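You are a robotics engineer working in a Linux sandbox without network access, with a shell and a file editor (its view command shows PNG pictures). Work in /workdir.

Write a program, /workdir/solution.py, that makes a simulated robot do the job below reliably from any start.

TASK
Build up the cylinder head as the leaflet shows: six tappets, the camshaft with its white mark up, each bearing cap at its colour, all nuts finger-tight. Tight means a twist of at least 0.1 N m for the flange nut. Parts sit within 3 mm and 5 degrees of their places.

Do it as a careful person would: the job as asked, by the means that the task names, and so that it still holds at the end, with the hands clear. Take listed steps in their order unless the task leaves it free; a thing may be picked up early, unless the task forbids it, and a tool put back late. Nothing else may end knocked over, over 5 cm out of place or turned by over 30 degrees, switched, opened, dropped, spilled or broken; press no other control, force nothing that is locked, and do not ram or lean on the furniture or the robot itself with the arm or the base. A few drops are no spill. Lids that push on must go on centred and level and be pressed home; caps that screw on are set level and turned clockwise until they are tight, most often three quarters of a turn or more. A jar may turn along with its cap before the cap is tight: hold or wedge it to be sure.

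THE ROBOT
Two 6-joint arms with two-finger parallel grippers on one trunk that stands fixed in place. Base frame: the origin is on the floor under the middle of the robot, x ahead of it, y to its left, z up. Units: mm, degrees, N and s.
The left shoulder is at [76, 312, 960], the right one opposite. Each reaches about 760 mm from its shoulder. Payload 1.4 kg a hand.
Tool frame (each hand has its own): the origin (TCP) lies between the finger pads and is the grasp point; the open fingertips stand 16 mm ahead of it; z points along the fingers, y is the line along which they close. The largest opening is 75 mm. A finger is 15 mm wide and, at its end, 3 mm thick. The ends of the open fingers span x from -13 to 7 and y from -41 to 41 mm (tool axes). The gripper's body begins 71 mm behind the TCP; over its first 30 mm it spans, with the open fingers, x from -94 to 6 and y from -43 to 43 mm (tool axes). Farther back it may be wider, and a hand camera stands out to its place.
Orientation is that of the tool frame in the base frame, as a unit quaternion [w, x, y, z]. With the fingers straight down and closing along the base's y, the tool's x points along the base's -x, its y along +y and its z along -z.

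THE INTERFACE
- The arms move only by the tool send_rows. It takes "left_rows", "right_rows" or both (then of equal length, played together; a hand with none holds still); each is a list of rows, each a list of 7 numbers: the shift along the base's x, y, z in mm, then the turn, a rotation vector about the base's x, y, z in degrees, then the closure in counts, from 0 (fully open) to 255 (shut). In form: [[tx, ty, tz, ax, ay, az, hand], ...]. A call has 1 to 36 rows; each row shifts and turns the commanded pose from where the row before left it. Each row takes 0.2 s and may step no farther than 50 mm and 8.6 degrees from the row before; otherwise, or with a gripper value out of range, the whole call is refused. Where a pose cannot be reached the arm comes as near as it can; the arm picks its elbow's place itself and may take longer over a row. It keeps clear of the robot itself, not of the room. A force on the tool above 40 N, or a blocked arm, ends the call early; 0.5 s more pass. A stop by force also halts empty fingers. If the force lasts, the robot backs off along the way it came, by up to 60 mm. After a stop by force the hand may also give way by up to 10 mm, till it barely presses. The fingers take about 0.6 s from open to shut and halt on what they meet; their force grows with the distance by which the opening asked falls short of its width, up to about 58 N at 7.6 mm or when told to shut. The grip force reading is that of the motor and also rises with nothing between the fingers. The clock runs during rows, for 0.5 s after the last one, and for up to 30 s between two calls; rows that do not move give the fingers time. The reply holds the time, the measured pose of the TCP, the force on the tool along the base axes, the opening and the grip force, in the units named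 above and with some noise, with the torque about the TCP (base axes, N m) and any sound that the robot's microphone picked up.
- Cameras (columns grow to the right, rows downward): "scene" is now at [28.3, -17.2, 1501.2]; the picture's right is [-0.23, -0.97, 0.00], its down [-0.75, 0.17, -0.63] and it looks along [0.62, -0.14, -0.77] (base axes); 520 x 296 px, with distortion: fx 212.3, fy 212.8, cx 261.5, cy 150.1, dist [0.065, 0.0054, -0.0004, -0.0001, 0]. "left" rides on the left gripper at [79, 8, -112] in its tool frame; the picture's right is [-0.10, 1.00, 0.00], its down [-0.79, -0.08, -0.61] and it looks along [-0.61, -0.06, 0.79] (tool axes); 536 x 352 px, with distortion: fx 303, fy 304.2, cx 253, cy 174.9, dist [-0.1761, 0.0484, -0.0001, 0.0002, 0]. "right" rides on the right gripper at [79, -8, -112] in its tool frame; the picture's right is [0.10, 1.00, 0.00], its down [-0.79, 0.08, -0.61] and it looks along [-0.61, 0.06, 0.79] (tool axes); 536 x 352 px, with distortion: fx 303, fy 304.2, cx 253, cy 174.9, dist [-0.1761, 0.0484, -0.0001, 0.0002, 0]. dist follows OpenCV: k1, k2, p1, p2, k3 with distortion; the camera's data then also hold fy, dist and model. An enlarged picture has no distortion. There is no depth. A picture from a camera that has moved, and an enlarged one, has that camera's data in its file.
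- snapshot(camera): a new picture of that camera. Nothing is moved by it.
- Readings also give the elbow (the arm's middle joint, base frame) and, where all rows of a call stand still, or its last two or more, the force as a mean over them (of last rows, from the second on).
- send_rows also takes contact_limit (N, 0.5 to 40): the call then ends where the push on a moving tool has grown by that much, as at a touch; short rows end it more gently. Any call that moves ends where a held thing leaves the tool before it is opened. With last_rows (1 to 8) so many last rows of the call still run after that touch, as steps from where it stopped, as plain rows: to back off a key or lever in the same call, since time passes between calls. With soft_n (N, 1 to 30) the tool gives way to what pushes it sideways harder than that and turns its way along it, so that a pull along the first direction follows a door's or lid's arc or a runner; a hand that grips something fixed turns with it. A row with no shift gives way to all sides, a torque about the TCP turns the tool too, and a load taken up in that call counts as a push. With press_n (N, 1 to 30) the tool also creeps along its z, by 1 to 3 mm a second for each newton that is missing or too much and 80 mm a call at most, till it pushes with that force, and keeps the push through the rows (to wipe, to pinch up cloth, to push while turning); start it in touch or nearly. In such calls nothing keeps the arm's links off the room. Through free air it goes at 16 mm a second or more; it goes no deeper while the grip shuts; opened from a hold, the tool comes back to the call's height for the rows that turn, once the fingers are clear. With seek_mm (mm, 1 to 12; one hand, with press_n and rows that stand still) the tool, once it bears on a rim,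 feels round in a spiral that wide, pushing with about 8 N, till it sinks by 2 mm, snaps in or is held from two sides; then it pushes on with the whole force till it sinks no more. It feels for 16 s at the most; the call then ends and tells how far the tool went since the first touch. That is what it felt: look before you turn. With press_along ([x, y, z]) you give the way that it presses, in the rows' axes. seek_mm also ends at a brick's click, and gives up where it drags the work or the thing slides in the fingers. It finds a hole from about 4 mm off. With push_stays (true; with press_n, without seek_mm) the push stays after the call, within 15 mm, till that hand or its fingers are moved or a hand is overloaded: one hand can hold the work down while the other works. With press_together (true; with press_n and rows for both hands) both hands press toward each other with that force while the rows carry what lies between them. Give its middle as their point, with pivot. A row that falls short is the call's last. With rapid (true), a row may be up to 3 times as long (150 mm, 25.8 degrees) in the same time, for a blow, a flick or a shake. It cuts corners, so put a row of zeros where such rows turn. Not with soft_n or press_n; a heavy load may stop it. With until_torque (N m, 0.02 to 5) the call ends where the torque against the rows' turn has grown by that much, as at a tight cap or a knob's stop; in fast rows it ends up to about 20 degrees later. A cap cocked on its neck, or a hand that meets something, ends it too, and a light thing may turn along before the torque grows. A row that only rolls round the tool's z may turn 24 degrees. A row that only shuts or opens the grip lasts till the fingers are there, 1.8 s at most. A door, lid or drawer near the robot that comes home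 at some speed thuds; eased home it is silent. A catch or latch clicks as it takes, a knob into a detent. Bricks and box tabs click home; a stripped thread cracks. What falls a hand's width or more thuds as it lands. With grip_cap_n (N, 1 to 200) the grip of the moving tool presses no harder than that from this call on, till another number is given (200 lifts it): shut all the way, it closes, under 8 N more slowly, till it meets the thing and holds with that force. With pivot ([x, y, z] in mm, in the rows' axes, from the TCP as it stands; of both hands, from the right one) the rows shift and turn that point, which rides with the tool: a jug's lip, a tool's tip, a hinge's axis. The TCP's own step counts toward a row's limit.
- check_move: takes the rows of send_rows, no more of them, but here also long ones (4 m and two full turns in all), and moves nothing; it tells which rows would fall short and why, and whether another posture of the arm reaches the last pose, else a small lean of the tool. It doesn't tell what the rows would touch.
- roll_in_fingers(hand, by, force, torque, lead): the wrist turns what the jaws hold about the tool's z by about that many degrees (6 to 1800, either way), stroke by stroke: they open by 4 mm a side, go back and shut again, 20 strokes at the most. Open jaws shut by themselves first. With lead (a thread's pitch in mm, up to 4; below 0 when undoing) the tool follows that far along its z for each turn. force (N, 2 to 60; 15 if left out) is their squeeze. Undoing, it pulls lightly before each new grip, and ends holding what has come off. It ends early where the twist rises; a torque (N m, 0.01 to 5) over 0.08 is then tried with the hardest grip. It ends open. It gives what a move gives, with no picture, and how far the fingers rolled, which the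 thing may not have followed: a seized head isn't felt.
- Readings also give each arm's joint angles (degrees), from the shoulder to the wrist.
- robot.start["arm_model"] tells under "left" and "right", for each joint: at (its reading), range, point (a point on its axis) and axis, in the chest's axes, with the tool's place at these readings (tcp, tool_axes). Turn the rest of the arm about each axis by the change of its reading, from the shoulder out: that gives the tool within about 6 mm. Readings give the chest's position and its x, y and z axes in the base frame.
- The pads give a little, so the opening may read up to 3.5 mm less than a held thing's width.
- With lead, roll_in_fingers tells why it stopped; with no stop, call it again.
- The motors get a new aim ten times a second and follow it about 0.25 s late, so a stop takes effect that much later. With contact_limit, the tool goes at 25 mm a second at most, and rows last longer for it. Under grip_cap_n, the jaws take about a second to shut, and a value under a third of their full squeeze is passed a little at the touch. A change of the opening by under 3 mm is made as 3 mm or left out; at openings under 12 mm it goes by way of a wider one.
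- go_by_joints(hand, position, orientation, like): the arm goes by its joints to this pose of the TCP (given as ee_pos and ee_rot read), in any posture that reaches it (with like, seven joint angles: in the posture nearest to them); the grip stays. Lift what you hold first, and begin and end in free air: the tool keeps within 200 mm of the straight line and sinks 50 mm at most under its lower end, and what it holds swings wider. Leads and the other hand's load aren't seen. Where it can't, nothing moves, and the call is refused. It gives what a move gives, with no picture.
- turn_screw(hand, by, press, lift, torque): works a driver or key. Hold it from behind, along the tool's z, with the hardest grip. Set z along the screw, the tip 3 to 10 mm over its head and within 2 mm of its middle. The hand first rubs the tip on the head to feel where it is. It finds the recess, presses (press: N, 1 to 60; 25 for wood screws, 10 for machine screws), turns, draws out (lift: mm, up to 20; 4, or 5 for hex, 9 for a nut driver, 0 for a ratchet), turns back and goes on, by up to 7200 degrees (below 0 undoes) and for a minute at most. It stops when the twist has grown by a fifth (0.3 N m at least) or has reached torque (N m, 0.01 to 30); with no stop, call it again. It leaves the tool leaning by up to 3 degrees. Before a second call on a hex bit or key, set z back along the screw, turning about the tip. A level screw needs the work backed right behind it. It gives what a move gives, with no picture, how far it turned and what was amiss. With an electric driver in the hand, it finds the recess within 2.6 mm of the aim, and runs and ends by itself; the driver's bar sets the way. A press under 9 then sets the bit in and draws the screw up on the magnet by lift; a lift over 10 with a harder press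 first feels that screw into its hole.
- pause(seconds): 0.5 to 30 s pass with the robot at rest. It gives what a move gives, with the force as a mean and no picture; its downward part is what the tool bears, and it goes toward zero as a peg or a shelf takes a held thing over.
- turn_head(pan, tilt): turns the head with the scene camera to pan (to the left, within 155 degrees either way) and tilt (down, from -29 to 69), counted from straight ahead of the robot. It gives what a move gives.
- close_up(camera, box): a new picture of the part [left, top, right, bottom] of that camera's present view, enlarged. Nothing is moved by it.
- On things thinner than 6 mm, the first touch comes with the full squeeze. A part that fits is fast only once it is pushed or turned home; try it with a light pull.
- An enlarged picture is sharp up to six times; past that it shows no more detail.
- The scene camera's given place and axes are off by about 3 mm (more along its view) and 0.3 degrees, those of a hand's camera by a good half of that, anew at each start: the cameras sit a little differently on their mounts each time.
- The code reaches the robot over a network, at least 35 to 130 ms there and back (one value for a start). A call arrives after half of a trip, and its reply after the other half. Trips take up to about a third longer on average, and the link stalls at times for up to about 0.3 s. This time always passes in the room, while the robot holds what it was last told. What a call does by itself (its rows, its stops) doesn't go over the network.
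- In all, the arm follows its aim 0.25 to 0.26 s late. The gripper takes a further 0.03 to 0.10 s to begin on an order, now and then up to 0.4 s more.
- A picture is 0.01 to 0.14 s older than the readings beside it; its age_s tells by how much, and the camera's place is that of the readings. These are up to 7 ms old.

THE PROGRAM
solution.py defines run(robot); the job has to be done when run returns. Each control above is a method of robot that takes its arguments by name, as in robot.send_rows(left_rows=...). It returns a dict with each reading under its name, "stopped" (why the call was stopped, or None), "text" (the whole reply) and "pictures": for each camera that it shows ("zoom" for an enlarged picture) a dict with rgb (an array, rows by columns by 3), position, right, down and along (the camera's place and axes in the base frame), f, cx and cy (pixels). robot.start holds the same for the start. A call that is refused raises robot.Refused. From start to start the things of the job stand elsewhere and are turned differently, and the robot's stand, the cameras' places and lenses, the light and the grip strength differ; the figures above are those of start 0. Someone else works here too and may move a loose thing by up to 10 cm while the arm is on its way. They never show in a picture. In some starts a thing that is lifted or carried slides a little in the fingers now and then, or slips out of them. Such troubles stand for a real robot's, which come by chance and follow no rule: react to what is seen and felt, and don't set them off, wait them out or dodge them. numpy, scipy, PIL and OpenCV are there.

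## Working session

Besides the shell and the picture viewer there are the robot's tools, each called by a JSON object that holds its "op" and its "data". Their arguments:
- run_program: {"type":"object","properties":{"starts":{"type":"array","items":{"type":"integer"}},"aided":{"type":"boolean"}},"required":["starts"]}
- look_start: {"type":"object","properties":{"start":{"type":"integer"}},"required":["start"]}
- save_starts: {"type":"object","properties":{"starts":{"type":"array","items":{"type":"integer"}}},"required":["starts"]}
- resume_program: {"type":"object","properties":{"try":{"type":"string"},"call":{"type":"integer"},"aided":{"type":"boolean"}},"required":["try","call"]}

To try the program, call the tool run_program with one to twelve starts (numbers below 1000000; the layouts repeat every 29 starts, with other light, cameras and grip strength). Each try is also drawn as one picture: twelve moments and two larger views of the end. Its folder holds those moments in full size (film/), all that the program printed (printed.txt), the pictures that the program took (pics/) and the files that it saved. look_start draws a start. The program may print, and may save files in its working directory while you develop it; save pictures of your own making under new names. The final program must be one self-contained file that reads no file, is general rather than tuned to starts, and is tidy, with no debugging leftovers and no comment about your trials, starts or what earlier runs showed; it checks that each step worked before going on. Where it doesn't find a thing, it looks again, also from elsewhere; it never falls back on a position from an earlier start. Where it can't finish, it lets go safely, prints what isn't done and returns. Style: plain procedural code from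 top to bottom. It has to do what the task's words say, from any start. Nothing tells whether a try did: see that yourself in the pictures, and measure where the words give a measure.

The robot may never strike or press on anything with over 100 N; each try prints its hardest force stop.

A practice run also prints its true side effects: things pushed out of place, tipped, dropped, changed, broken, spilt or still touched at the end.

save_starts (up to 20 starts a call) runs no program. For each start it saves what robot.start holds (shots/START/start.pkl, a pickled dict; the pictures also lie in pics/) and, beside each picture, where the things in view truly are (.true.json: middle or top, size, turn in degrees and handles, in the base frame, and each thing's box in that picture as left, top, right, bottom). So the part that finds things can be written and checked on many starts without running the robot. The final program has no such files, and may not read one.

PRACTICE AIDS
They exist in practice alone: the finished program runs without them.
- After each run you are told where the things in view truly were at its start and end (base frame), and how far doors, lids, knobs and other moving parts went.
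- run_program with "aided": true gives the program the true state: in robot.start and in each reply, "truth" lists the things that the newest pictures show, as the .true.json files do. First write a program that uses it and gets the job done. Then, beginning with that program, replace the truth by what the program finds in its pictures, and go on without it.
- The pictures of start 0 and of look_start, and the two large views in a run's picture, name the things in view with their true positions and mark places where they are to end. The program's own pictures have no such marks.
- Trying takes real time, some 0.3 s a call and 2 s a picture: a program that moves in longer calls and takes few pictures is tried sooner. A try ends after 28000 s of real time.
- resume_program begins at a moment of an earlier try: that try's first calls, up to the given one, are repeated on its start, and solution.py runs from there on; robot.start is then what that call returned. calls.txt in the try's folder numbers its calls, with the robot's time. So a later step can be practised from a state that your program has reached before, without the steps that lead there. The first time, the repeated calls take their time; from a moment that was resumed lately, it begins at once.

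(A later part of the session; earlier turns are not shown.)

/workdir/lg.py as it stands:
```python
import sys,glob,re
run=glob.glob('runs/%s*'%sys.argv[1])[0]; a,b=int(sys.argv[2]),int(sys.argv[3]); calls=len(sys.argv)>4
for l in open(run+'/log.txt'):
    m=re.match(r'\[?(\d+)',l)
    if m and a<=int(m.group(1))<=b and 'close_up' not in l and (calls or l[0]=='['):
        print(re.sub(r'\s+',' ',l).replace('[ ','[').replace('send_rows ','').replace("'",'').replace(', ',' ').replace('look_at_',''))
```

```bash
cd /workdir; for s in 138 122; do C=170 N=100 ./py dig.py 035_start$s | grep -v "^\[[0-9]*\] *$" | grep -v -e "RESCUE !!.*no hand" -e "cpu" | head -16; done; C=200 N=100 ./py dig.py 035_start116 | cut -c1-150 | tail -n +2 | grep -v "nut z"
```

```text
# runs/035_start138
[37] tappet [-59. 326.] -> [0. 100.] left az 90 tilt -10 !![41]At the tappet: the tappet is not where it was | None
[55] tappet [-89. 248.] -> [0. 100.] left az 70 tilt -10 >az80 s7 L | z-11.4
[88] tappet [-38. 392.] -> [0. 60.] left az 10 tilt 10 >az-90 s7 L | z-12.4
[122] tappet [68. 354.] -> [0. 20.] left az 10 tilt 38 >az-90 s7 Lw | z-11.4
[155] tappet [-74. 192.] -> [0. -20.] right az 40 tilt 45 >az90 s7 >az90 s7 >az90 s7 !![184]At the tappet: the right arm cannot reach that far D | None
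[205] tappet [-164. 25.] -> [0. -20.] right az 10 tilt 45 >az70 s7 Lw | z-11.7
[243] tappet [24. 270.] -> [0. -60.] left az -30 tilt 38 >az-90 s4 L | z-11.7
[284] tappet [20. 206.] -> [0. -100.] left az -60 tilt 30 via [-117. 47.] D
[308] tappet [-115. 47.] -> [0. -100.] right az 10 tilt 45 >az90 s7 Lw | z-12.1
[359] camshaft [-167. -188.] -> [0. 0.] left az -99 tilt 30 >az0 s7 Lw | z26.0 [0.7, -0.6, 26.0, -0.2, -0.1, -0.1]
[411] red cap [84. -350.] -> [0. 80.] right az 55 tilt 45 via [-162. -8.] D
[428] red cap [-160. -6.] -> [0. 80.] left az -90 tilt 20 >az0 s22 Lw | z26.4
[467] yellow cap [-23. -316.] -> [0. 0.] right az 86 tilt 38 >az0 s22 !![477]At the yellow cap: the right arm cannot reach that far D | None
[498] yellow cap [-173. -26.] -> [0. 0.] left az -3 tilt 30 >az0 s22 Lw | z27.4
# runs/035_start122
[37] tappet [13. 379.] -> [0. 100.] left az -10 tilt 45 >az-90 s7 L | z-11.6
[69] tappet [-23. 309.] -> [0. 60.] left az -30 tilt 38 >az-40 s1 Lw | z-7.3Lw P | z-12.7
[125] tappet [-13. 229.] -> [0. 20.] left az 10 tilt 38 >az-80 s1 LwwL | z-10.3
[178] tappet [-124. 193.] -> [0. -20.] right az 50 tilt 45 >az60 s7 L | z-12.0
[212] tappet [-67. 208.] -> [0. -60.] left az -50 tilt 45 >az-50 s4 Lw | z-11.0
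[249] tappet [102. 215.] -> [0. -100.] left az -10 tilt 50 via [-122. 116.] D
[272] tappet [-118. 116.] -> [0. -100.] right az 30 tilt 45 >az90 s7 Lw | z-11.7
[313] camshaft [-217. -164.] -> [0. 0.] left az -95 tilt 30 >az0 s7 Lw | z26.2 [0.7, -0.5, 26.2, -0.2, -0.5, -0.1]
[368] red cap [-61. -255.] -> [0. 80.] right az 17 tilt 30 via [-212. 6.] D
[389] red cap [-212. 8.] -> [0. 80.] left az 0 tilt 30 >az0 s22 Lw | z26.9
[35] tappet [20. 246.] -> [0. 100.] left az 10 tilt 55 !![42]At the tappet: the fingers have missed the tappet | None
[55] tappet [-34. 246.] -> [0. 100.] left az 20 tilt 55 !![61]At the tappet: the tappet is not where it was | None
[75] tappet [-22. 340.] -> [0. 100.] left az -20 tilt 55 >az-70 s7 Lw | z-12.7
[112] tappet [-96. 227.] -> [0. 60.] left az 20 tilt 45 >az-50 s4 Lw | z-3.2Lw P | z-12.8
[165] tappet [-118. 430.] -> [0. 20.] left az 50 tilt 45 >az-50 s4 L | z-11.0
[211] tappet [78. 223.] -> [0. -20.] left az -30 tilt 50 via [-124. 47.] D
[234] tappet [-123. 45.] -> [0. -20.] right az 50 tilt 50 >az70 s7 Lw | z-12.5
[276] tappet [-34. 246.] -> [0. -60.] left az -10 tilt 38 via [-124. 47.] D
[300] tappet [-122. 46.] -> [0. -60.] right az 30 tilt 38 >az40 s4 Lw | z-11.0
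[343] tappet [20. 246.] -> [0. -100.] left az -10 tilt 45 via [-124. 47.] D
[361] tappet [-123. 46.] -> [0. -100.] right az 50 tilt 50 >az70 s7 L | z-12.7
[409] camshaft [-198. -305.] -> [0. 0.] right az 86 tilt 20 >az0 s7 Lw | z25.6 [0.1, -0.6, 25.6, -0.2, -0.0, -0.2]
[468] red cap [-83. -375.] -> [0. 80.] right az 40 tilt 30 via [-169. 47.] D
[486] red cap [-170. 50.] -> [0. 80.] left az 0 tilt 45 >az0 s22 Lw | z26.1
[532] yellow cap [129. -253.] -> [0. 0.] right az -8 tilt 55 via [-169. 47.] D
[550] yellow cap [-167. 49.] -> [0. 0.] right az 0 tilt 45 >az0 s22 Lw | z26.9
[583] blue cap [-64. -267.] -> [0. -80.] right az -37 tilt 38 >az0 s22 Lw | z26.5
[630] nut [-227. 143.] -> [24. 0.] right az 29 tilt 45 >az20 s2 L | z51.1
[769] nut [-133. 153.] -> [-24. 0.] right az 45 tilt 38 >az20 s2 Lw | z50.7
[916] nut [-139. 347.] -> [24. 80.] left az -47 tilt 45 >az-30 s2 L
```

```bash
cd /workdir && N=60 ./py lg.py 035_start116 925 952 | grep -v -e ' load ' | cut -c1-150 | sed 's/0\. /0 /g'; echo; N=60 ./py lg.py 035_start138 163 184 | grep -v -e ' load ' -e nudge| cut -c1-150; N=60 ./py lg.py 035_start138 472 477 | cut -c1-150
```

```text
[925] set_fingers 13.2 
[927] pick [-6.16 -0.06 19.4 0.03 136.58 0.05] 
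[927] attitude_for az -30 sink 2 
[932] sight left 18 0.64 [-0.7 -1.6 0.9 -0.1 -0 -0.3] chi 6.8 q [23. 58. 33. 38. 83. -2.] 
[932] work 0.64 [26.52 73.16 104.67 -1.76 -3.46 0.01] 
[935] sight left 8 0.59 [-0.6 -0.8 0.2 -0.1 0.1 0 ] chi 4.0 q [23. 62. 32. 40 84. -1.] 
[935] work 0.59 [23.46 77.48 73.06 -0.19 -0.15 -0 ] 
[936] nudge [0 1. 0 -0.14 0.78 0 ] [0 1.91 -2.32 1.66 0.63 0 ] 
[937] nudge [0 0 0 -0.31 0 0.3 ] [0 -0.12 -1.69 0.94 0 0.19] 
[938] nudge [0 1.07 0 0 0 0.21] [0 1.62 -1.23 -0.26 0 0.13] 
[939] nudge [0 0 0 0.89 0 0.34] [0 0.75 -0.7 1.63 0 0.28] 
[939] settle 2.78 [23. 80.79 57.89 0.84 1.79 0 ] 
[940] sight left 0 0.15 [0 0 0 0 -0 -0.] chi 0.0 q [23. 66. 26. 44. 85. -0.] 
[940] work 0.15 [23.16 80.65 58.5 0.08 0.53 0 ] 
[941] nudge [0 0 0 -0.34 0 0.28] [0 -0.48 -1.87 0.73 0 0.2 ] 
[942] nudge [0 1.05 0 0.21 0 0 ] [0 1.7 -0.33 -0.25 0 0 ] 
[943] nudge [0 -0.46 0 0.55 0 0.21] [0 0.42 -2.46 1.25 0 0.18] 
[944] nudge [0 0.28 0 0.79 0 0 ] [0 5.61 -7.5 6.39 0 0 ] 
[944] settle 12.48 [16.71 83.75 40.89 1.17 3.53 0.02] 
[945] sight left 0 0.17 [0 0 0 0 0 0.] chi 0.0 q [23. 73. 14. 52. 85. -0.] 
[945] work 0.17 [16.95 83.68 40.94 0.69 2.37 0.01] 
[946] nudge [0 -1.63 0 -1.59 0 0.6 ] [0 -2.96 3.26 -3.22 0 0.72] 
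[947] nudge [0 -0.3 0 0 0 -0.35] [0 1.04 -2.48 1.8 0 -0.32] 
[948] nudge [0 0 0 -0.57 0 0 ] [0 -4.13 4.68 -3.5 0 0 ] 
[949] nudge [0 1.05 1.22 0 0 -0.26] [0 1.85 -0.77 1.41 0 -0.32] 
[949] settle 3.15 [22.96 80.75 63.88 -0.57 -0.33 -0 ] 
[950] sight left 0 0.15 [0 0 0 0 -0 -0.] chi 0.0 q [23. 69. 18. 49. 85. 0.] 
[950] work 0.15 [23.08 80.72 63.89 -0.85 -1.25 -0 ] 
[951] land [24.72 80.02 61.31 -0.91 -1.39 -0 ] [-0.07 -1.22 4.76 -2.35 0.13 0.25] 
[952] sight left 0 0.14 [0 0 0 0 -0 0.] chi 0.0 q [23. 71. 16. 50 85. 0.] 
[952] work 0.14 [24.65 80.1 61.28 -1.67 -2.91 -0 ] 

[165] settle 1.82 [-77.67 194.05 -57.77] 
[166] set_fingers 24.6 
[168] pick [-8.4 -0.6 30.58 0.01 135.53 0.03] 
[168] attitude_for az 90 sink 7 
[174] sight right 18 0.38 [0. 0. 0. 0. -0. -0.] chi 0.0 q [21. 63. 32. 71. 51. -62.] 
[174] work 0.38 [0.62 -24.17 35.65 -0.67 0.15 -0. ] 
[174] attitude_for az 90 sink 7 
[179] sight right 18 0.33 [0. 0. 0. 0. 0. -0.] chi 0.0 q [21. 64. 32. 72. 51. -62.] 
[179] work 0.33 [0.05 -25.01 30.85 -1.06 0.61 -0.01] 
[179] attitude_for az 90 sink 7 
[184] sight right 18 0.55 [-10.6 -8. -3.9 0.3 -0.2 -0.3] chi 113.3 q [21. 63. 33. 71. 51. -62.] 
[184] work 0.55 [-10.9 -32.66 31.95 -0.4 -0.12 0. ] 
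[184] TROUBLE At the tappet: the right arm cannot reach that far 
[473] look_at True 0.67 [-11.65 -327.18 -84.33] lean 1 
[474] nudge [0.4 0. 0. 0. 1.09 -0.69] [0.44 -0.02 0.02 -0.05 1.08 -0.8 ] 
[474] settle 0.63 [-11.45 -329.17 -68.48] 
[475] set_fingers 11.3 
[477] load 0.56 [12.94 0.13 21.49] 
[477] pick [-2.61 -0.23 24.95 -0.99 142.95 0.52] cpu 3 
[477] attitude_for az 0 sink 22 
[477] TROUBLE At the yellow cap: the right arm cannot reach that far 
```

```bash
cd /workdir && C=250 N=100 ./py dig.py 035_start131 | grep -v "^\[[0-9]*\] *$" | tail -n +18 | head -7; C=200 N=100 ./py dig.py 035_start129 | grep -i "camsh"; C=200 N=100 ./py dig.py 035_start121 | grep -e '!!' -e None| head -8;  C=200 N=100 ./py dig.py 035_start137 | grep -e '!!' -e RESC -e None | head; grep -h recognise runs/035_start138/say.txt runs/035_start122/say.txt | tail -1 | cut -c1-300;  grep -h recognise runs/035_start138/say.txt | tail -1 | cut -c1-300
```

```text
[708] nut [-123. 234.] -> [-24. 0.] right az 49 tilt 38 >az30 s2 Lw | z51.2
[740] right 45 85 -35 | z45.1 | nut z 51.3 51.2 50.0 48.7 47.5 46.2 45.0 44.6 44.2 43.8 43.8 43.9
[825] nut [-29. 386.] -> [24. 80.] left az -22 tilt 38 >az-30 s2 L | z51.9
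[853] left 50 25 -25 | z44.7 | nut z 51.2 51.3 50.3 49.1 47.9 46.6 45.5 44.9 44.9 44.6 44.4 43.8 43.4 44.0 43.9 43.8 43.9 43.8 43.9 43.7 43.9 43.9 43.8 43.8 43.9 43.8 43.9 43.3 43.8 43.6 43.3 43.5 43.8 43.9 43.4
[1072] nut [-118. 435.] -> [-24. 80.] left az 64 tilt 30 >az-30 s2 Lw | z51.1
[1106] left 30 15 -30 | z45.0 | nut z 51.1 51.1 49.9 48.5 47.3 46.2 45.2 44.9 44.8 44.6 44.4 44.3 44.2 44.0 44.0 43.8 44.0 43.8
[1245] nut [-189. 306.] -> [24. -80.] right az 56 tilt 38 >az20 s2 Lw | None
[267] camshaft [-193. -191.] -> [0. 0.] right az 90 tilt 20 >az0 s7 LwwLwwLww !![361]At the camshaft: the camshaft does not go in D | None
[383] camshaft [-193. -192.] -> [0. 0.] left az -90 tilt 20 >az0 s7 Lww | z33.0 [1.3, 0.0, 33.0, -3.9, 12.1, 0.1]
[426] camshaft [1. 0.] lean 12 -> [0. 0.] right az 18 tilt 35 RESCUE !![438]At the camshaft: the fingers have missed the camshaft | z31.7 [0.8, -0.2, 31.7, -1.9, 6.7, 0.2]
[445] camshaft [1. -0.] -> [0. 0.] left az -90 tilt 22 !![449]At the camshaft: the left arm cannot reach that far | z31.7 [0.8, -0.2, 31.7, -1.9, 6.4, 0.2]
[455] camshaft [1. -0.] -> [0. 0.] left az -89 tilt 22 >az0 s7 LwwLwwLww | z25.8 [0.3, -0.2, 25.8, -0.2, 0.8, -0.2]
[59] tappet [-209. 40.] lean 87 -> [0. 0.] left az 51 tilt -40 via [-203. 50.] RESCUE !![64]At the tappet: the left arm did not get there: stopped in row 5 (left hand): the arm was blocked; the comman
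[181] tappet [73. 241.] -> [0. 20.] left az -10 tilt 45 !![185]At the tappet: the tappet is not where it was | None
[480] tappet [-201. 49.] lean 178 -> [0. 0.] left az -62 tilt 50 via [-203. 50.] RESCUE D !![502]At the tappet: no hand can bring the tappet to its place | None
[630] tappet [-212. 40.] lean 88 -> [0. 0.] left az 40 tilt -20 via [-203. 50.] RESCUE D !![650]At the tappet: no hand can bring the tappet to its place | None
[819] tappet [-209. 50.] -> [0. -100.] right az 148 tilt -20 !![824]At the tappet: no hand can bring the tappet to its place | None
[1210] nut [-223. 210.] -> [-24. 0.] right az 62 tilt 30 !![1223]At the nut: the nut sits askew in the fingers D | None
[1838] right 45 85 -35 | z44.6 !![1915]The head is built up and all nuts are tight. | nut z 51.7 51.3 50.1 48.8 47.5 46.3 43.3 43.1 42.9 43.9 44.0 43.9 43.9 43.9
[43] tappet [102. 76.] -> [0. 0.] left az -15 tilt 25 via [-170. -97.] RESCUE D
[140] tappet [-67. 220.] -> [0. 20.] left az 60 tilt 0 !![143]At the tappet: the tappet is not where it was | None
[379] red cap [206. -211.] -> [0. 80.] right az -11 tilt 55 via [-170. -97.] !![389]At the red cap: the fingers have missed the red cap | None
[1220] left 30 27 -92 | z44.5 !![1292]The head is built up and all nuts are tight. | nut z 51.3 51.4 49.9 48.6 47.4 46.1 45.0 45.0 44.6 44.3 43.9 43.9 43.9
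[548] recognise {'camshaft': [], 'cap': [[43, -226], [171, -396]], 'tappet': [], 'nut': [[-49, 353], [-118, 242], [-193, 204], [-169, 65], [-226, 167], [-232, 218]]} [ 167. -101.    9.]
[655] recognise {'camshaft': [], 'cap': [[201, -231]], 'tappet': [], 'nut': [[-29, 243], [-186, 327], [-205, 254], [-187, 215], [-201, 144], [-227, 37]]} [207.  73.   4.]
```

```bash
cd /workdir && wc -l src/*.py && cat src/6_plan.py
```

```text
  193 src/1_kin.py
  195 src/2_move.py
  211 src/3_see.py
  222 src/4_models.py
   86 src/5_survey.py
  229 src/5b_parts.py
  297 src/6_plan.py
  223 src/7_handle.py
   80 src/8_nuts.py
  164 src/9_job.py
 1900 total


# ---------------------------------------------------------------- keeping clear

def block(a, b, spacing):
    """Points on the faces of the box with these opposite corners."""
    grid = np.stack(np.meshgrid(*[np.linspace(p, q, int(abs(p - q) / spacing) + 2) for p, q in zip(a, b)], indexing='ij'), -1)
    on_face = np.ones(grid.shape[:3], bool)
    on_face[1:-1, 1:-1, 1:-1] = False
    return grid[on_face]


def finger_points(gap, spacing):
    """Points round the sections of both fingers."""
    rows = []
    for z in np.r_[np.arange(15, -20, -spacing), np.arange(-20, -71, -2 * spacing)]:
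        back, front, thick = (np.interp(-z, [-section[0] for section in FINGER], [section[k] for section in FINGER]) for k in (1, 2, 3))
        ring = np.array([(back, 0, z), (back, thick, z), (front, thick, z), (front, 0, z), (back, 0, z)]) + (0, gap / 2, 0)
        step = spacing * (1 if z > -20 else 2)
        for a, b, apart in zip(ring, ring[1:], (5, step, 5, 2 * step)):
            rows.append(np.linspace(a, b, int(np.linalg.norm(b - a) / apart) + 1, endpoint=False))
    return np.vstack(rows + [row * (1, -1, 1) for row in rows])


BODY = np.vstack([block((-94, -43, -101), (6, 43, -71), 14), block((-84, -40, -205), (-4, 40, -101), 25)])
CAMERA = np.vstack([block((0, -5, -140), (75, 5, -120), 7.6),
                    apply(shift(79, 0, -112) @ spin(1, -37.6), block((-12.5, -12.5, -25), (12.5, 12.5, 0), 6.3))])


def obstacles(without=None):
    """Everything that stands about, as pairs of a pose and a solid."""
    things = [(np.eye(4), HEAD_SOLIDS)] + list(world['fixtures'].values())
    things += [bulk(part) for part in world['parts'] if part is not without and part['state'] != 'held']
    return [(T, solid) for T, solids in things for solid in solids]


def clearance(points, around, thinnest=0):
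    """For each set of points, its least distance (up to 30 mm) from the obstacles.

    These count as `thinnest` in radius at least, so that none slips between the points."""
    points = points.astype(np.float32)
    room = np.full(len(points), 30, np.float32)
    low, high = points.min(0), points.max(0)
    for T, (x, y, a, b, radius, bottom, top) in around:
        centre, radius = apply(T, (x, y, top)).astype(np.float32), max(radius, thinnest - max(a, b))
        extent = np.abs(T[:2, :2]) @ (a, b) + radius + 30
        near = (low[:, 2] < centre[2] + 30) & (low[:, :2] < centre[:2] + extent).all(1) & (high[:, :2] > centre[:2] - extent).all(1)
        if near.any():
            local = points[:, near] - centre
            flat = np.maximum(np.abs(local[..., :2] @ T[:2, :2].astype(np.float32)) - np.float32((a, b)), 0)
            room = np.minimum(room, np.maximum(np.hypot(flat[..., 0], flat[..., 1]) - radius, local[..., 2]).min(1))
    return room


def hand_room(hand, poses, gap, around, spacing):
    """Clearance of the hand at these tool poses. The fingertips may come near the table."""
    bodies = ((apply(poses, BODY), 10), (apply(poses @ spin(2, 5.8 * HANDS[hand]), CAMERA), 0))
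    room = np.min([np.minimum(clearance(body, around, thinnest), body[..., 2].min(1) - TABLE) for body, thinnest in bodies], 0) - 3
    fingers = apply(poses[room > 0], finger_points(gap, spacing))
    if len(fingers):
        room[room > 0] = np.min([room[room > 0], clearance(fingers, around), 8 * (fingers[..., 2].min(1) - TABLE)], 0)
    return room


def rising(hand, q, stride=20):
    """Postures ever higher than q: straight up while the arm is long enough, then by the shoulder."""
    path = [q]
    for _ in range(12):
        up = joints_for(hand, shift(0, 0, stride) @ tool_pose(hand, path[-1]))
        path.append(up if joint_room(up) > 3 and up[2] > LOW[2] + 10 else path[-1] - (0, stride / 8, 0, 0, 0, 0))
    return path


def over(hand, T, height):
    """The posture that high over the tool pose T."""
    q = joints_for(hand, T)
    if joint_room(q) < 1:
        raise Trouble('the %s arm cannot reach that far' % hand)
    return rising(hand, q, height / 4)[4]


def lift(hand, height=32):
    follow(hand, rising(hand, arms[hand]['q'], height / 4)[1:5], free=False)


def travel(hand, goal, gap=None):
    """Goes to a posture by the lowest way that is well clear of everything."""
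    arm, around = arms[hand], obstacles()
    up, down = rising(hand, arm['q']), rising(hand, goal)
    best = (-np.inf,)
    for a, b in sorted(itertools.product((0, 1, 2, 4, 6, 9, 12), repeat=2), key=sum):
        poses = tool_pose(hand, np.linspace(up[a], down[b], int(np.abs(up[a] - down[b]).max() / 2.5) + 2))
        room = hand_room(hand, poses, max(arm['gap'], gap or 0), around, 8).min()
        if arm['part']:
            load = apply(poses @ arm['held'], np.vstack(hulls(arm['part']['kind'])))
            room = min(room, clearance(load, around).min(), load[..., 2].min() - TABLE)
        best = max(best, (room, a, b))
        if room > 20:
            break
    room, a, b = best
    if room < 3:
        raise Trouble('the %s hand has no clear way' % hand)
    if a:
        follow(hand, up[1:a + 1], rest=0)
    follow(hand, down[b::-1], gap)
    calm(hand)


# ---------------------------------------------------------------- choosing grips

def pinch(lowest, tilt, turn=0):
    """Tool pose that puts the fingertips over a point, their lowest corner at this height."""
    t = np.radians(tilt)
    return shift(0, 0, lowest + 5.6 * (np.cos(t) + abs(np.sin(t)))) @ reach(turn, tilt) @ shift(-0.3, 0, -9.4)


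TILTS = (-20, -10, 0, 10, 20, 30, 38, 45, 50, 55)
# How deep a part is guided into its place before it is let go, and what it costs to make do with less.
SINKS = {'tappet': ((7, 0), (4, 4), (1, 11)), 'nut': ((2, 0),), 'cap': ((22, 0), (14, 4)), 'camshaft': ((7, 0),)}


def grips(kind):
    """Ways to hold a part: the tool's pose in its frame, how deep it is guided in, and a cost."""
    steep = {tilt: max(0, tilt - 30) ** 2 / 40 for tilt in TILTS}
    if kind == 'tappet':
        return [(pinch(lowest, tilt), sink, cost + abs(tilt - 10) / 25 + steep[tilt] / 4) for tilt in TILTS
                for lowest, (sink, cost) in zip((13, 16, 18), SINKS[kind])] + [
            (pinch(lowest, tilt) @ shift(0, 0, -2.5), 1, 19) for lowest, tilt in ((17.5, 58), (19, 60))]
    if kind == 'nut':
        return [(pinch(4, tilt), 2, abs(tilt - 10) / 8 + steep[tilt]) for tilt in TILTS]
    if kind == 'cap':
        return [(shift(np.clip((tilt - 21) / 6, -4, 3), 0, 0) @ pinch(9, tilt), sink, cost + abs(tilt - 10) / 12 + steep[tilt])
                for tilt in TILTS for sink, cost in SINKS[kind]]
    return [(shift(0, 40, 0) @ spin(1, roll) @ pinch(-7, tilt, turn), 7, abs(tilt - 20) / 12 + abs(roll) / 12)
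            for tilt in range(-10, 45, 10) for roll in range(-50, 51, 10) for turn in (-90, 90)]


def sag(hand, q, kg):
    """How far a load draws the hand down."""
    torques = gravity_torques(hand, q, 1) - gravity_torques(hand, q, 0)
    return kg * np.radians(torques ** 2 / STIFFNESS).sum(-1) / 0.00981


def pose_costs(hand, poses, gap, around, spacing, rise, kg=0):
    """How awkward tool poses are, by the joints' and the hand's room; inf where they can't be had."""
    cost, q = np.full(poses.shape[:-2], np.inf), joints_for(hand, poses)
    joints = np.minimum(joint_room(q), joint_room(joints_for(hand, shift(0, 0, rise) @ poses)) + 3)
    ok = joints > 5
    if ok.any():
        room = hand_room(hand, poses[ok], gap, around, spacing)
        stretch = np.maximum(45 - q[ok, 2], 0) ** 2 / 30 + (sag(hand, q[ok], kg) / 25) ** 2
        cost[ok] = np.where(room > 0.5, 12 / np.maximum(room, 0.5), np.inf) + 40 / joints[ok] + stretch
    for other, failed in world['failures']:
        cost += 10 * (other == hand) * (np.linalg.norm((poses - failed) * (1, 1, 1, 0.015), axis=(-1, -2)) < 0.5)
    return cost


def attitudes(kind, task):
    """Turns under which a part may be taken, put down or fitted, with their costs."""
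    if kind == 'camshaft':
        ways = [(0, 0, 0)]
    elif kind == 'cap':
        ways = [(end + askew, 0, abs(askew) / 4) for end in (0, 180) for askew in ((0, -15, 15, -30, 30) if task == 'take' else (0,))]
    else:
        rolls = (0, -4, 4) if (kind, task) == ('tappet', 'fit') else (0,)
        ways = [(turn, roll, abs(roll) / 2) for turn in range(0, 360, 10) for roll in rolls]
    turn, roll, cost = np.array(ways, float).T
    return spin(2, turn) @ spin(0, roll), cost


def width_of(kind, grip):
    """How wide a part is between the fingers, and how wide they open to take it."""
    width = np.abs(grip[:3, 1]) @ (66, 12, 13.5) if kind == 'cap' else KINDS[kind]['width']
    by_the_rim = kind == 'tappet' and abs(apply(grip, PADS)[2] - 12) > 13.5
    return width, min(OPEN, width + (11 if by_the_rim else KINDS[kind]['opening'] - KINDS[kind]['width']))


def grip_costs(hand, part, T, task, ways):
    """For each way to hold a part at pose T, its least cost and the part's turn for that."""
    kg, (turns, extra) = KINDS[part['kind']]['kg'], attitudes(part['kind'], task)
    turned = shift(T[:3, 3]) @ turns @ shift(-T[:3, 3]) @ T
    poses = np.array([shift(0, 0, -sink * (task == 'fit')) @ turned @ grip for grip, sink, _ in ways])
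    width, opening = width_of(part['kind'], ways[0][0])
    if task == 'fit':
        cost = pose_costs(hand, poses, width, obstacles(part), 2, 20, kg) + extra + [[way[2]] for way in ways]
    else:
        cost = pose_costs(hand, poses, opening, obstacles(part), 6, 25, kg) + extra
    return cost.min(1), inv(T) @ turned[cost.argmin(1)]


def free_spots(part):
    """Poses at which a part could wait on the table, the handiest first."""
    if part['kind'] == 'camshaft':
        return []
    grid = apply(world['base'], [(x, y, 0) for x in range(270, 560, 45) for y in range(-330, 331, 55)])
    grid[:, 2] = TABLE
    ring = arc((0, 0, 0), 35 if part['kind'] == 'cap' else 15, 8)[:, :3]
    around = obstacles(part)
    spots = [spot for spot in grid if spot[0] > FRONT_EDGE + 55 and clearance((spot + ring)[None], around)[0] > 25]
    spots.sort(key=lambda spot: np.linalg.norm(apply(inv(world['base']), spot)[:2] * (1, 0.6) - (370, 0)))
    return [shift(spot) @ spin(2, turn) for spot in spots[:14] for turn in ((0, 45, 90, 135) if part['kind'] == 'cap' else (0,))]


def route(parts, mouth):
    """The easiest way to bring one of the standing parts to the pose `mouth`, if there is any.

    Returns the part, the hand, the part's turn in the grip, the grip, and spots on the table
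    where it has to be put down for another grip, if there is need of that."""
    if not parts:
        return None
    ways = grips(parts[0]['kind'])
    fitting = {hand: 2 * grip_costs(hand, parts[0], mouth, 'fit', ways)[0] for hand in HANDS}
    taking = [(part, hand, *grip_costs(hand, part, part['pose'], 'take', ways)) for part in parts for hand in HANDS]
    taking = [(part, hand, costs + 6 * misses_at(part['kind'], part['pose']), turns) for part, hand, costs, turns in taking]
    options = [((costs + fitting[hand])[k], part, hand, turns[k], ways[k][0], [])
               for part, hand, costs, turns in taking for k in [(costs + fitting[hand]).argmin()]]
    if min(option[0] for option in options) > min(costs.min() for costs in fitting.values()) + 12:
        spots = free_spots(parts[0])
        for spot in spots:
            there = {hand: grip_costs(hand, parts[0], spot, 'put', ways)[0] for hand in HANDS}
            onward = 4 + min((there[hand] + fitting[hand]).min() for hand in HANDS)
            options += [((costs + there[hand])[k] + onward, part, hand, turns[k], ways[k][0], [spot] + spots)
                        for part, hand, costs, turns in taking if not part.get('moved') for k in [(costs + there[hand]).argmin()]]
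    cost, *best = min(options, key=lambda option: option[0])
    return best if np.isfinite(cost) else None


# A fallen part is set upright by taking it with the hand tilted one way and letting it go with the hand tilted the other.
TIPS = np.arange(-40, 56, 5)


def still_to_do(kind, T):
    """The cost of what is left to do to a part that is let go in pose T."""
    return np.interp(lean(T), (0, 35, 60, 90, 120, 180), (0, 10, 45, 40, 55, 80)) + 60 * np.abs(T[..., 2, 0]) * (kind == 'cap')


def any_grip(hand, part, T):
    """The cost and the tool pose of the grip from which a part, lying at pose T, is best set upright."""
    kind, around, floor = part['kind'], obstacles(part), floor_of(part['kind'], T)
    at, tips = apply(T, (0, 0, 3)) if kind == 'nut' else middle(kind, T), np.radians(TIPS)
    on_end = kind in ROUND and not 30 < lean(T) < 150
    azimuths = bearing(T[:2, 0 if on_end or kind == 'cap' else 2]) + np.arange(0, 360, 5 if on_end else 90)
    for least in (1.5, 20) if on_end and kind == 'tappet' else (1.5,):
        lowest = np.maximum(floor + least, at[2] - 5.6 * (np.cos(tips) + np.abs(np.sin(tips))))
        poses = shift(*at[:2], 0) @ spin(2, azimuths[:, None]) @ np.array([pinch(low, tilt) for low, tilt in zip(lowest, TIPS)])
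        costs = np.array([pose_costs(hand, row, width_of(kind, inv(T) @ row[0])[1], around, 4, 25) for row in poses])
        costs += still_to_do(kind, reach(0, TIPS[1:-2, None, None]) @ inv(poses) @ T).min(0) + least
        costs += 30 * np.abs(poses[..., :3, 1] @ T[:3, 2]) * (kind == 'tappet')
        if np.isfinite(costs.min()):
            break
    return costs.min(), poses.reshape(-1, 4, 4)[costs.argmin()]


def rescue(parts):
    """Like route, but takes a part in any way, so as to leave it on a free spot as nearly upright as can be."""
    options = [(*any_grip(hand, part, part['pose']), part, hand) for part in parts for hand in HANDS]
    cost, tool, part, hand = min(options, key=lambda option: option[0], default=(np.inf, None, None, None))
    return (part, hand, np.eye(4), inv(part['pose']) @ tool, free_spots(part)) if np.isfinite(cost) else None


def laid(kind, held, tilt):
    """The pose of a held part when the hand, at this tilt, lowers it onto a level face at the origin."""
    T = reach(0, tilt) @ held
    lowest = min(floor_of(kind, T), -pinch(1, tilt)[2, 3])
    return shift(*-middle(kind, T)[:2], -lowest) @ T


def landing(hand, spots):
    """The best pose in which to let the held part go, on the first spot if that is handy; else where it was taken."""
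    part, held = arms[hand]['part'], arms[hand]['held']
    kind, options = part['kind'], []
    lies = np.array([np.eye(4)] + [laid(kind, held, tilt) for tilt in TIPS] * bool(spots))
    for rank, spot in enumerate(spots):
        poses = spot @ attitudes(kind, 'put')[0][:, None] @ lies
        costs = pose_costs(hand, shift(0, 0, 2) @ poses @ inv(held), width_of(kind, inv(held))[1], obstacles(), 6, 25)
        costs += still_to_do(kind, lies) + 2 * (lean(lies) > 0) + 6 * (rank > 0)
        options += [(row.min(), T[row.argmin()]) for row, T in zip(costs, poses) if np.isfinite(row.min())]
        if any(cost < 12 for cost, _ in options):
            break
    options.sort(key=lambda option: option[0])
    if options and lean(options[0][1]) > 40:
        options = [(cost + min(min(any_grip(other, part, T)[0] for other in HANDS), 200), T) for cost, T in options[:150:3]]
    return min(options, key=lambda option: option[0], default=(0, part['pose']))[1]


def vantage(spot):
    """The hand and posture from which a camera best looks past the head at a spot on the table."""
    ways = np.array([shift(*spot, TABLE) @ reach(azimuth, tilt) @ shift(-np.array(ahead)) for azimuth in range(-90, 91, 15)
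                     for tilt in range(-20, 41, 10) for ahead in ((-40, 0, 190), (-15, 0, 140), (-90, 0, 190))])
    options = []
    for hand in HANDS:
        eyes = (ways @ arms[hand]['mount'])[:, :3, 3]
        hidden = [behind_head((*spot, TABLE - 25), eye) for eye in eyes]
        costs = 3 * pose_costs(hand, ways, OPEN, obstacles(), 8, 20) + np.linalg.norm(eyes[:, :2] - spot, axis=1) / 30 + 50 * np.array(hidden)
        options.append((costs.min(), hand, joints_for(hand, ways[costs.argmin()])))
    cost, hand, q = min(options, key=lambda option: option[0])
    return (hand, q) if cost < 50 else (None, None)
```

```bash
cd /workdir && cat src/7_handle.py
```

```text
# ---------------------------------------------------------------- taking and placing

def held_pose(hand):
    return tool_pose(hand) @ arms[hand]['held']


def tool_for(hand, T, height=0):
    """The tool pose that brings the held part to pose T, or that high over it."""
    return shift(0, 0, height) @ T @ inv(arms[hand]['held'])


def views_of(hand, part, T, width):
    if part['kind'] == 'camshaft':
        return [take(hand, middle(part['kind'], T), width + 40), take(hand)]
    return [take(hand, middle(part['kind'], T), width)]


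def look_at(hand, part, within):
    """Finds a loose part again with the hand's camera, or the head if that hides it. Tells whether it lies as it was thought to."""
    kind, start = part['kind'], part['pose']
    if start[2, 3] < -40 and behind_head(middle(kind, start) - (0, 0, 5), camera_pose(hand)[:3, 3]):
        sight_head(hand, [take(hand)], within)
        return True
    views = views_of(hand, part, start, 70 + 2 * within)
    ahead = [(other, inv(views[0]['pose']) @ other['pose']) for other in world['parts'] if other['state'] == 'loose']
    for other, T in ahead:
        if 30 < T[2, 3] < (inv(views[0]['pose']) @ start)[2, 3] - 15 and other['kind'] != 'camshaft':
            bar(views[0], *bulk(other))
    doubt = spread(within, within, 3, 1, 1, KINDS[kind]['askew'] if stands(part) else 8, about=start)
    doubt += spread(0, 0, 0, 0, 3 * (kind == 'camshaft'), 20 * (kind == 'nut') + 0.01)
    T, _, support = find(views, KINDS[kind]['model'], start, doubt, within, turns_of(kind))
    if within > 5 and kind != 'camshaft':
        other, better = lie_of(kind, views[0], (*middle(kind, start)[:2], floor_of(kind, start)), within)
        T, support = (other, better) if better > support + 0.06 else (T, support)
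    if support < 0.32:
        raise Trouble('the %s is not where it was' % part['name'])
    if within > 5 and kind == 'tappet':
        T = end_for_end(views[0], T, start)
    part['pose'] = T @ spin(2, -heading(inv(start) @ T) * (kind in ROUND))
    return np.linalg.norm(step_between(start, part['pose'])[3:]) < 16


def look_at_load(hand, views, doubt):
    """Measures how the part sits in the fingers."""
    arm = arms[hand]
    kind, start = arm['part']['kind'], views[0]['tool'] @ arm['held']
    twist = {'tappet': 0.01, 'nut': 15}.get(kind, doubt)
    T, _, support = find([dict(view, barred=0 * view['barred']) for view in views], KINDS[kind]['model'], start,
                         spread(*[doubt] * 5, twist), 2 + 2 * doubt, turns_of(kind) if kind == 'nut' else (np.eye(4),), blurs=(3, 2, 1.3, 1))
    if support > 0.3:
        arm['held'] = inv(views[0]['tool']) @ T @ spin(2, -heading(inv(start) @ T) * (kind in ROUND))
    return support


def look_at_work(hand, within=0, doubt=0.7):
    """Sights the part in the fingers, and the head round it; that is searched for `within` so many mm."""
    arm = arms[hand]
    part = arm['part']
    views = views_of(hand, part, shift(0, 0, -6) @ held_pose(hand), 100)
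    look_at_load(hand, views, doubt)
    if within and len(views) == 1:
        views.append(take(hand))
    for view, hull in itertools.product(views, hulls(part['kind'], 1)):
        blot(view, apply(held_pose(hand), hull))
    return sight_head(hand, views[::-1], within)


def pick(hand, part, turn, grip):
    """Takes a part, unless it turns out to lie otherwise than was thought.

    `grip` is the tool's pose in the part's frame once that is turned by `turn`."""
    arm, (width, opening) = arms[hand], width_of(part['kind'], grip)

    def goal():
        return part['pose'] @ turn @ grip

    world['failures'].append((hand, goal()))
    travel(hand, over(hand, goal(), 30), opening)
    if not look_at(hand, part, 15):
        world['failures'].pop()
        return False
    for height in (21, 0) if opening < width + 14 else (0,):
        line(hand, shift(0, 0, height) @ goal(), 6)
        look_at(hand, part, 3)
        settle(hand, shift(0, 0, height) @ goal(), (1.8, 1.8, 1.5, 2.5, 2.5, 5), PADS, tries=4)
    if abs(set_fingers(hand, 0, KINDS[part['kind']]['squeeze']) - width) > 5:
        raise Trouble('the fingers have missed the %s' % part['name'])
    world['failures'].pop()
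    arm['held'] = shift((apply(inv(tool_pose(hand)) @ goal(), PADS) - PADS) * (1, 0, 1)) @ inv(grip)
    arm['load_at'] = middle(part['kind'], arm['held'])
    part.update(state='held', pose=part['pose'] @ turn)
    hold(hand, part)
    lift(hand)
    look_at_load(hand, views_of(hand, part, held_pose(hand), 70), 1.5)
    return True


def let_go(hand, gap):
    """Takes the strain off the arm, opens the fingers and draws them up."""
    arm = arms[hand]
    part = arm['part']
    part.update(pose=held_pose(hand), state='loose')
    hold(hand, None)
    rest = resting(hand, arm['q'])
    send(hand, [(rest, 0)] * 3 + [(rest, gap)] * 3)
    lift(hand)


def put_down(hand, spots):
    """Sets the held part down on one of the spots."""
    arm = arms[hand]
    part, goal = arm['part'], landing(hand, spots)
    level = TABLE if goal is not part['pose'] else goal[2, 3]
    travel(hand, over(hand, tool_for(hand, goal), 25))
    look_at_load(hand, views_of(hand, part, held_pose(hand), 70), 2)
    line(hand, tool_for(hand, goal, -4), 4, free=False, rest=2)
    let_go(hand, width_of(part['kind'], inv(arm['held']))[1])
    part['moved'] = True
    if lean(goal) < 40:
        part['pose'] = shift(*part['pose'][:2, 3], level) @ spin(2, heading(part['pose']))


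def align(hand, goal):
    """Brings the held part to where the shoulder alone would lower it onto the pose `goal`."""
    arm = arms[hand]
    slack, hover = (KINDS[arm['part']['kind']][key] for key in ('slack', 'hover'))
    for _ in range(3):
        settle(hand, tool_for(hand, goal), slack, arm['held'][:3, 3], hover, 4)
        look_at_work(hand)
        miss = miss_at(hand, tool_for(hand, goal), arm['held'][:3, 3], True)[0] + (0, 0, hover, 0, 0, 0)
        if np.linalg.norm(miss / slack) < 1.4:
            return


def land(hand, point, height):
    """Lowers a point of the tool toward a height by the shoulder alone; the other joints stay stuck."""
    arm = arms[hand]
    change = np.eye(6)[1] * (height - apply(tool_pose(hand), point)[2]) / jacobian(hand, arm['q'], point)[2, 1]
    follow(hand, [arm['q'] + change * k / 4 for k in range(1, 5)], free=False, rest=2)


def work_in(hand, T, point, first, last, sway=(1, 1)):
    """Bears down toward tool pose T and pushes a point of the tool round in a widening circle.

    `first` and `last` give the sideways and the downward force at the start and at the end."""
    arm, q = arms[hand], joints_for(hand, T)
    centre = resting(hand, q) + np.eye(6)[1] * (arm['lead'][1, 1] - arm['lead'][0, 1]) / 2
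    pushes = [(sway[0] * side * np.cos(k), sway[1] * side * np.sin(k), -down) for k, (side, down) in enumerate(np.linspace(first, last, 19))]
    send(hand, [(centre + lead_for(hand, q, push, point), arm['asked']) for push in pushes + [(0, 0, -last[1])] * 2])


def attitude_for(hand, mouth):
    """The pose in which the part, as it is now held, best starts into its place, and how deep it can be guided."""
    arm = arms[hand]
    ways = [(inv(arm['held']), sink, cost) for sink, cost in SINKS[arm['part']['kind']] + ((-2, 30),)]
    costs, turns = grip_costs(hand, arm['part'], mouth, 'fit', ways)
    if not np.isfinite(costs.min()):
        raise Trouble('the %s sits askew in the fingers' % arm['part']['name'])
    return mouth @ turns[costs.argmin()], ways[costs.argmin()][1]


def insert(hand, mouth):
    """Guides the held part into its place from the pose `mouth` on, and lets it go."""
    arm = arms[hand]
    name, kind = arm['part']['name'], KINDS[arm['part']['kind']]
    for _ in range(3):
        goal, sink = attitude_for(hand, mouth)
        before = arm['held']
        travel(hand, over(hand, tool_for(hand, goal), 35))
        if look_at_work(hand, 18, 2) > 0.4 and np.abs(step_between(before, arm['held'])).max() < 4:
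            break
    depth = max(3, min(sink, 6))
    world['failures'].append((hand, tool_for(hand, goal)))

    def sunk():
        return mouth[2, 3] - held_pose(hand)[2, 3]

    def centred():
        return np.linalg.norm((held_pose(hand) - mouth)[:2, 3]) < 1.3

    for attempt in range(3):
        line(hand, tool_for(hand, goal, kind['hover'] + 6), 5, free=attempt == 0)
        if look_at_work(hand, 8) < 0.4:
            raise Trouble('the %s hand does not see the head' % hand)
        align(hand, goal)
        land(hand, arm['held'][:3, 3], mouth[2, 3] - depth - 1)
        look_at_work(hand)
        for forces in (((0.8, 0.5), (1.5, 2.5)), ((1.4, 1.5), (2.2, 4))):
            if sunk() < (depth - 1.5 if centred() else max(depth - 1.5, 3.5)):
                work_in(hand, tool_for(hand, goal, -depth), arm['held'][:3, 3], *forces, kind['sway'])
                look_at_work(hand)
        if sunk() > (min(sink - 1, 2) if centred() else 3.5):
            break
    else:
        if not centred() or sunk() < -3:
            raise Trouble('the %s does not go in' % name)
    world['failures'].pop()
    if sunk() < sink - 5:
        line(hand, tool_for(hand, goal, -sink), 4, free=False)
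    let_go(hand, kind['width'] + (12 if name == 'camshaft' else 6))


def press_home(part, force):
    """Presses with shut fingers on a part that has stuck on its way down."""
    kind = KINDS[part['kind']]
    top, proud = shift(*part['place'], kind['seat'] + kind['solids'][0][6]), part['pose'][2, 3] - kind['seat']
    ways = np.array([top @ spin(2, np.arange(0, 360, 10)) @ pinch(-1, tilt) for tilt in TILTS])
    costs = {hand: pose_costs(hand, ways, 0, obstacles(part), 2, 30) + np.abs(TILTS)[:, None] / 10 for hand in HANDS}
    hand = min(HANDS, key=lambda hand: costs[hand].min())
    if not np.isfinite(costs[hand].min()):
        raise Trouble('no hand can press on the %s' % part['name'])
    T = ways.reshape(-1, 4, 4)[costs[hand].argmin()]
    clear_for(hand)
    travel(hand, over(hand, T, proud + 35), 0)
    find_head_again(hand)
    line(hand, shift(0, 0, proud + 14) @ T, 5)
    sight_head(hand, [take(hand)], 8)
    settle(hand, shift(0, 0, proud) @ T, (2, 2, 4, 6, 6, 15), PADS, 8, 4)
    land(hand, PADS, apply(T, PADS)[2] + proud - 2)
    work_in(hand, T, PADS, (0.3 * force, 0.6 * force), (0.5 * force, force))
    lift(hand)
```

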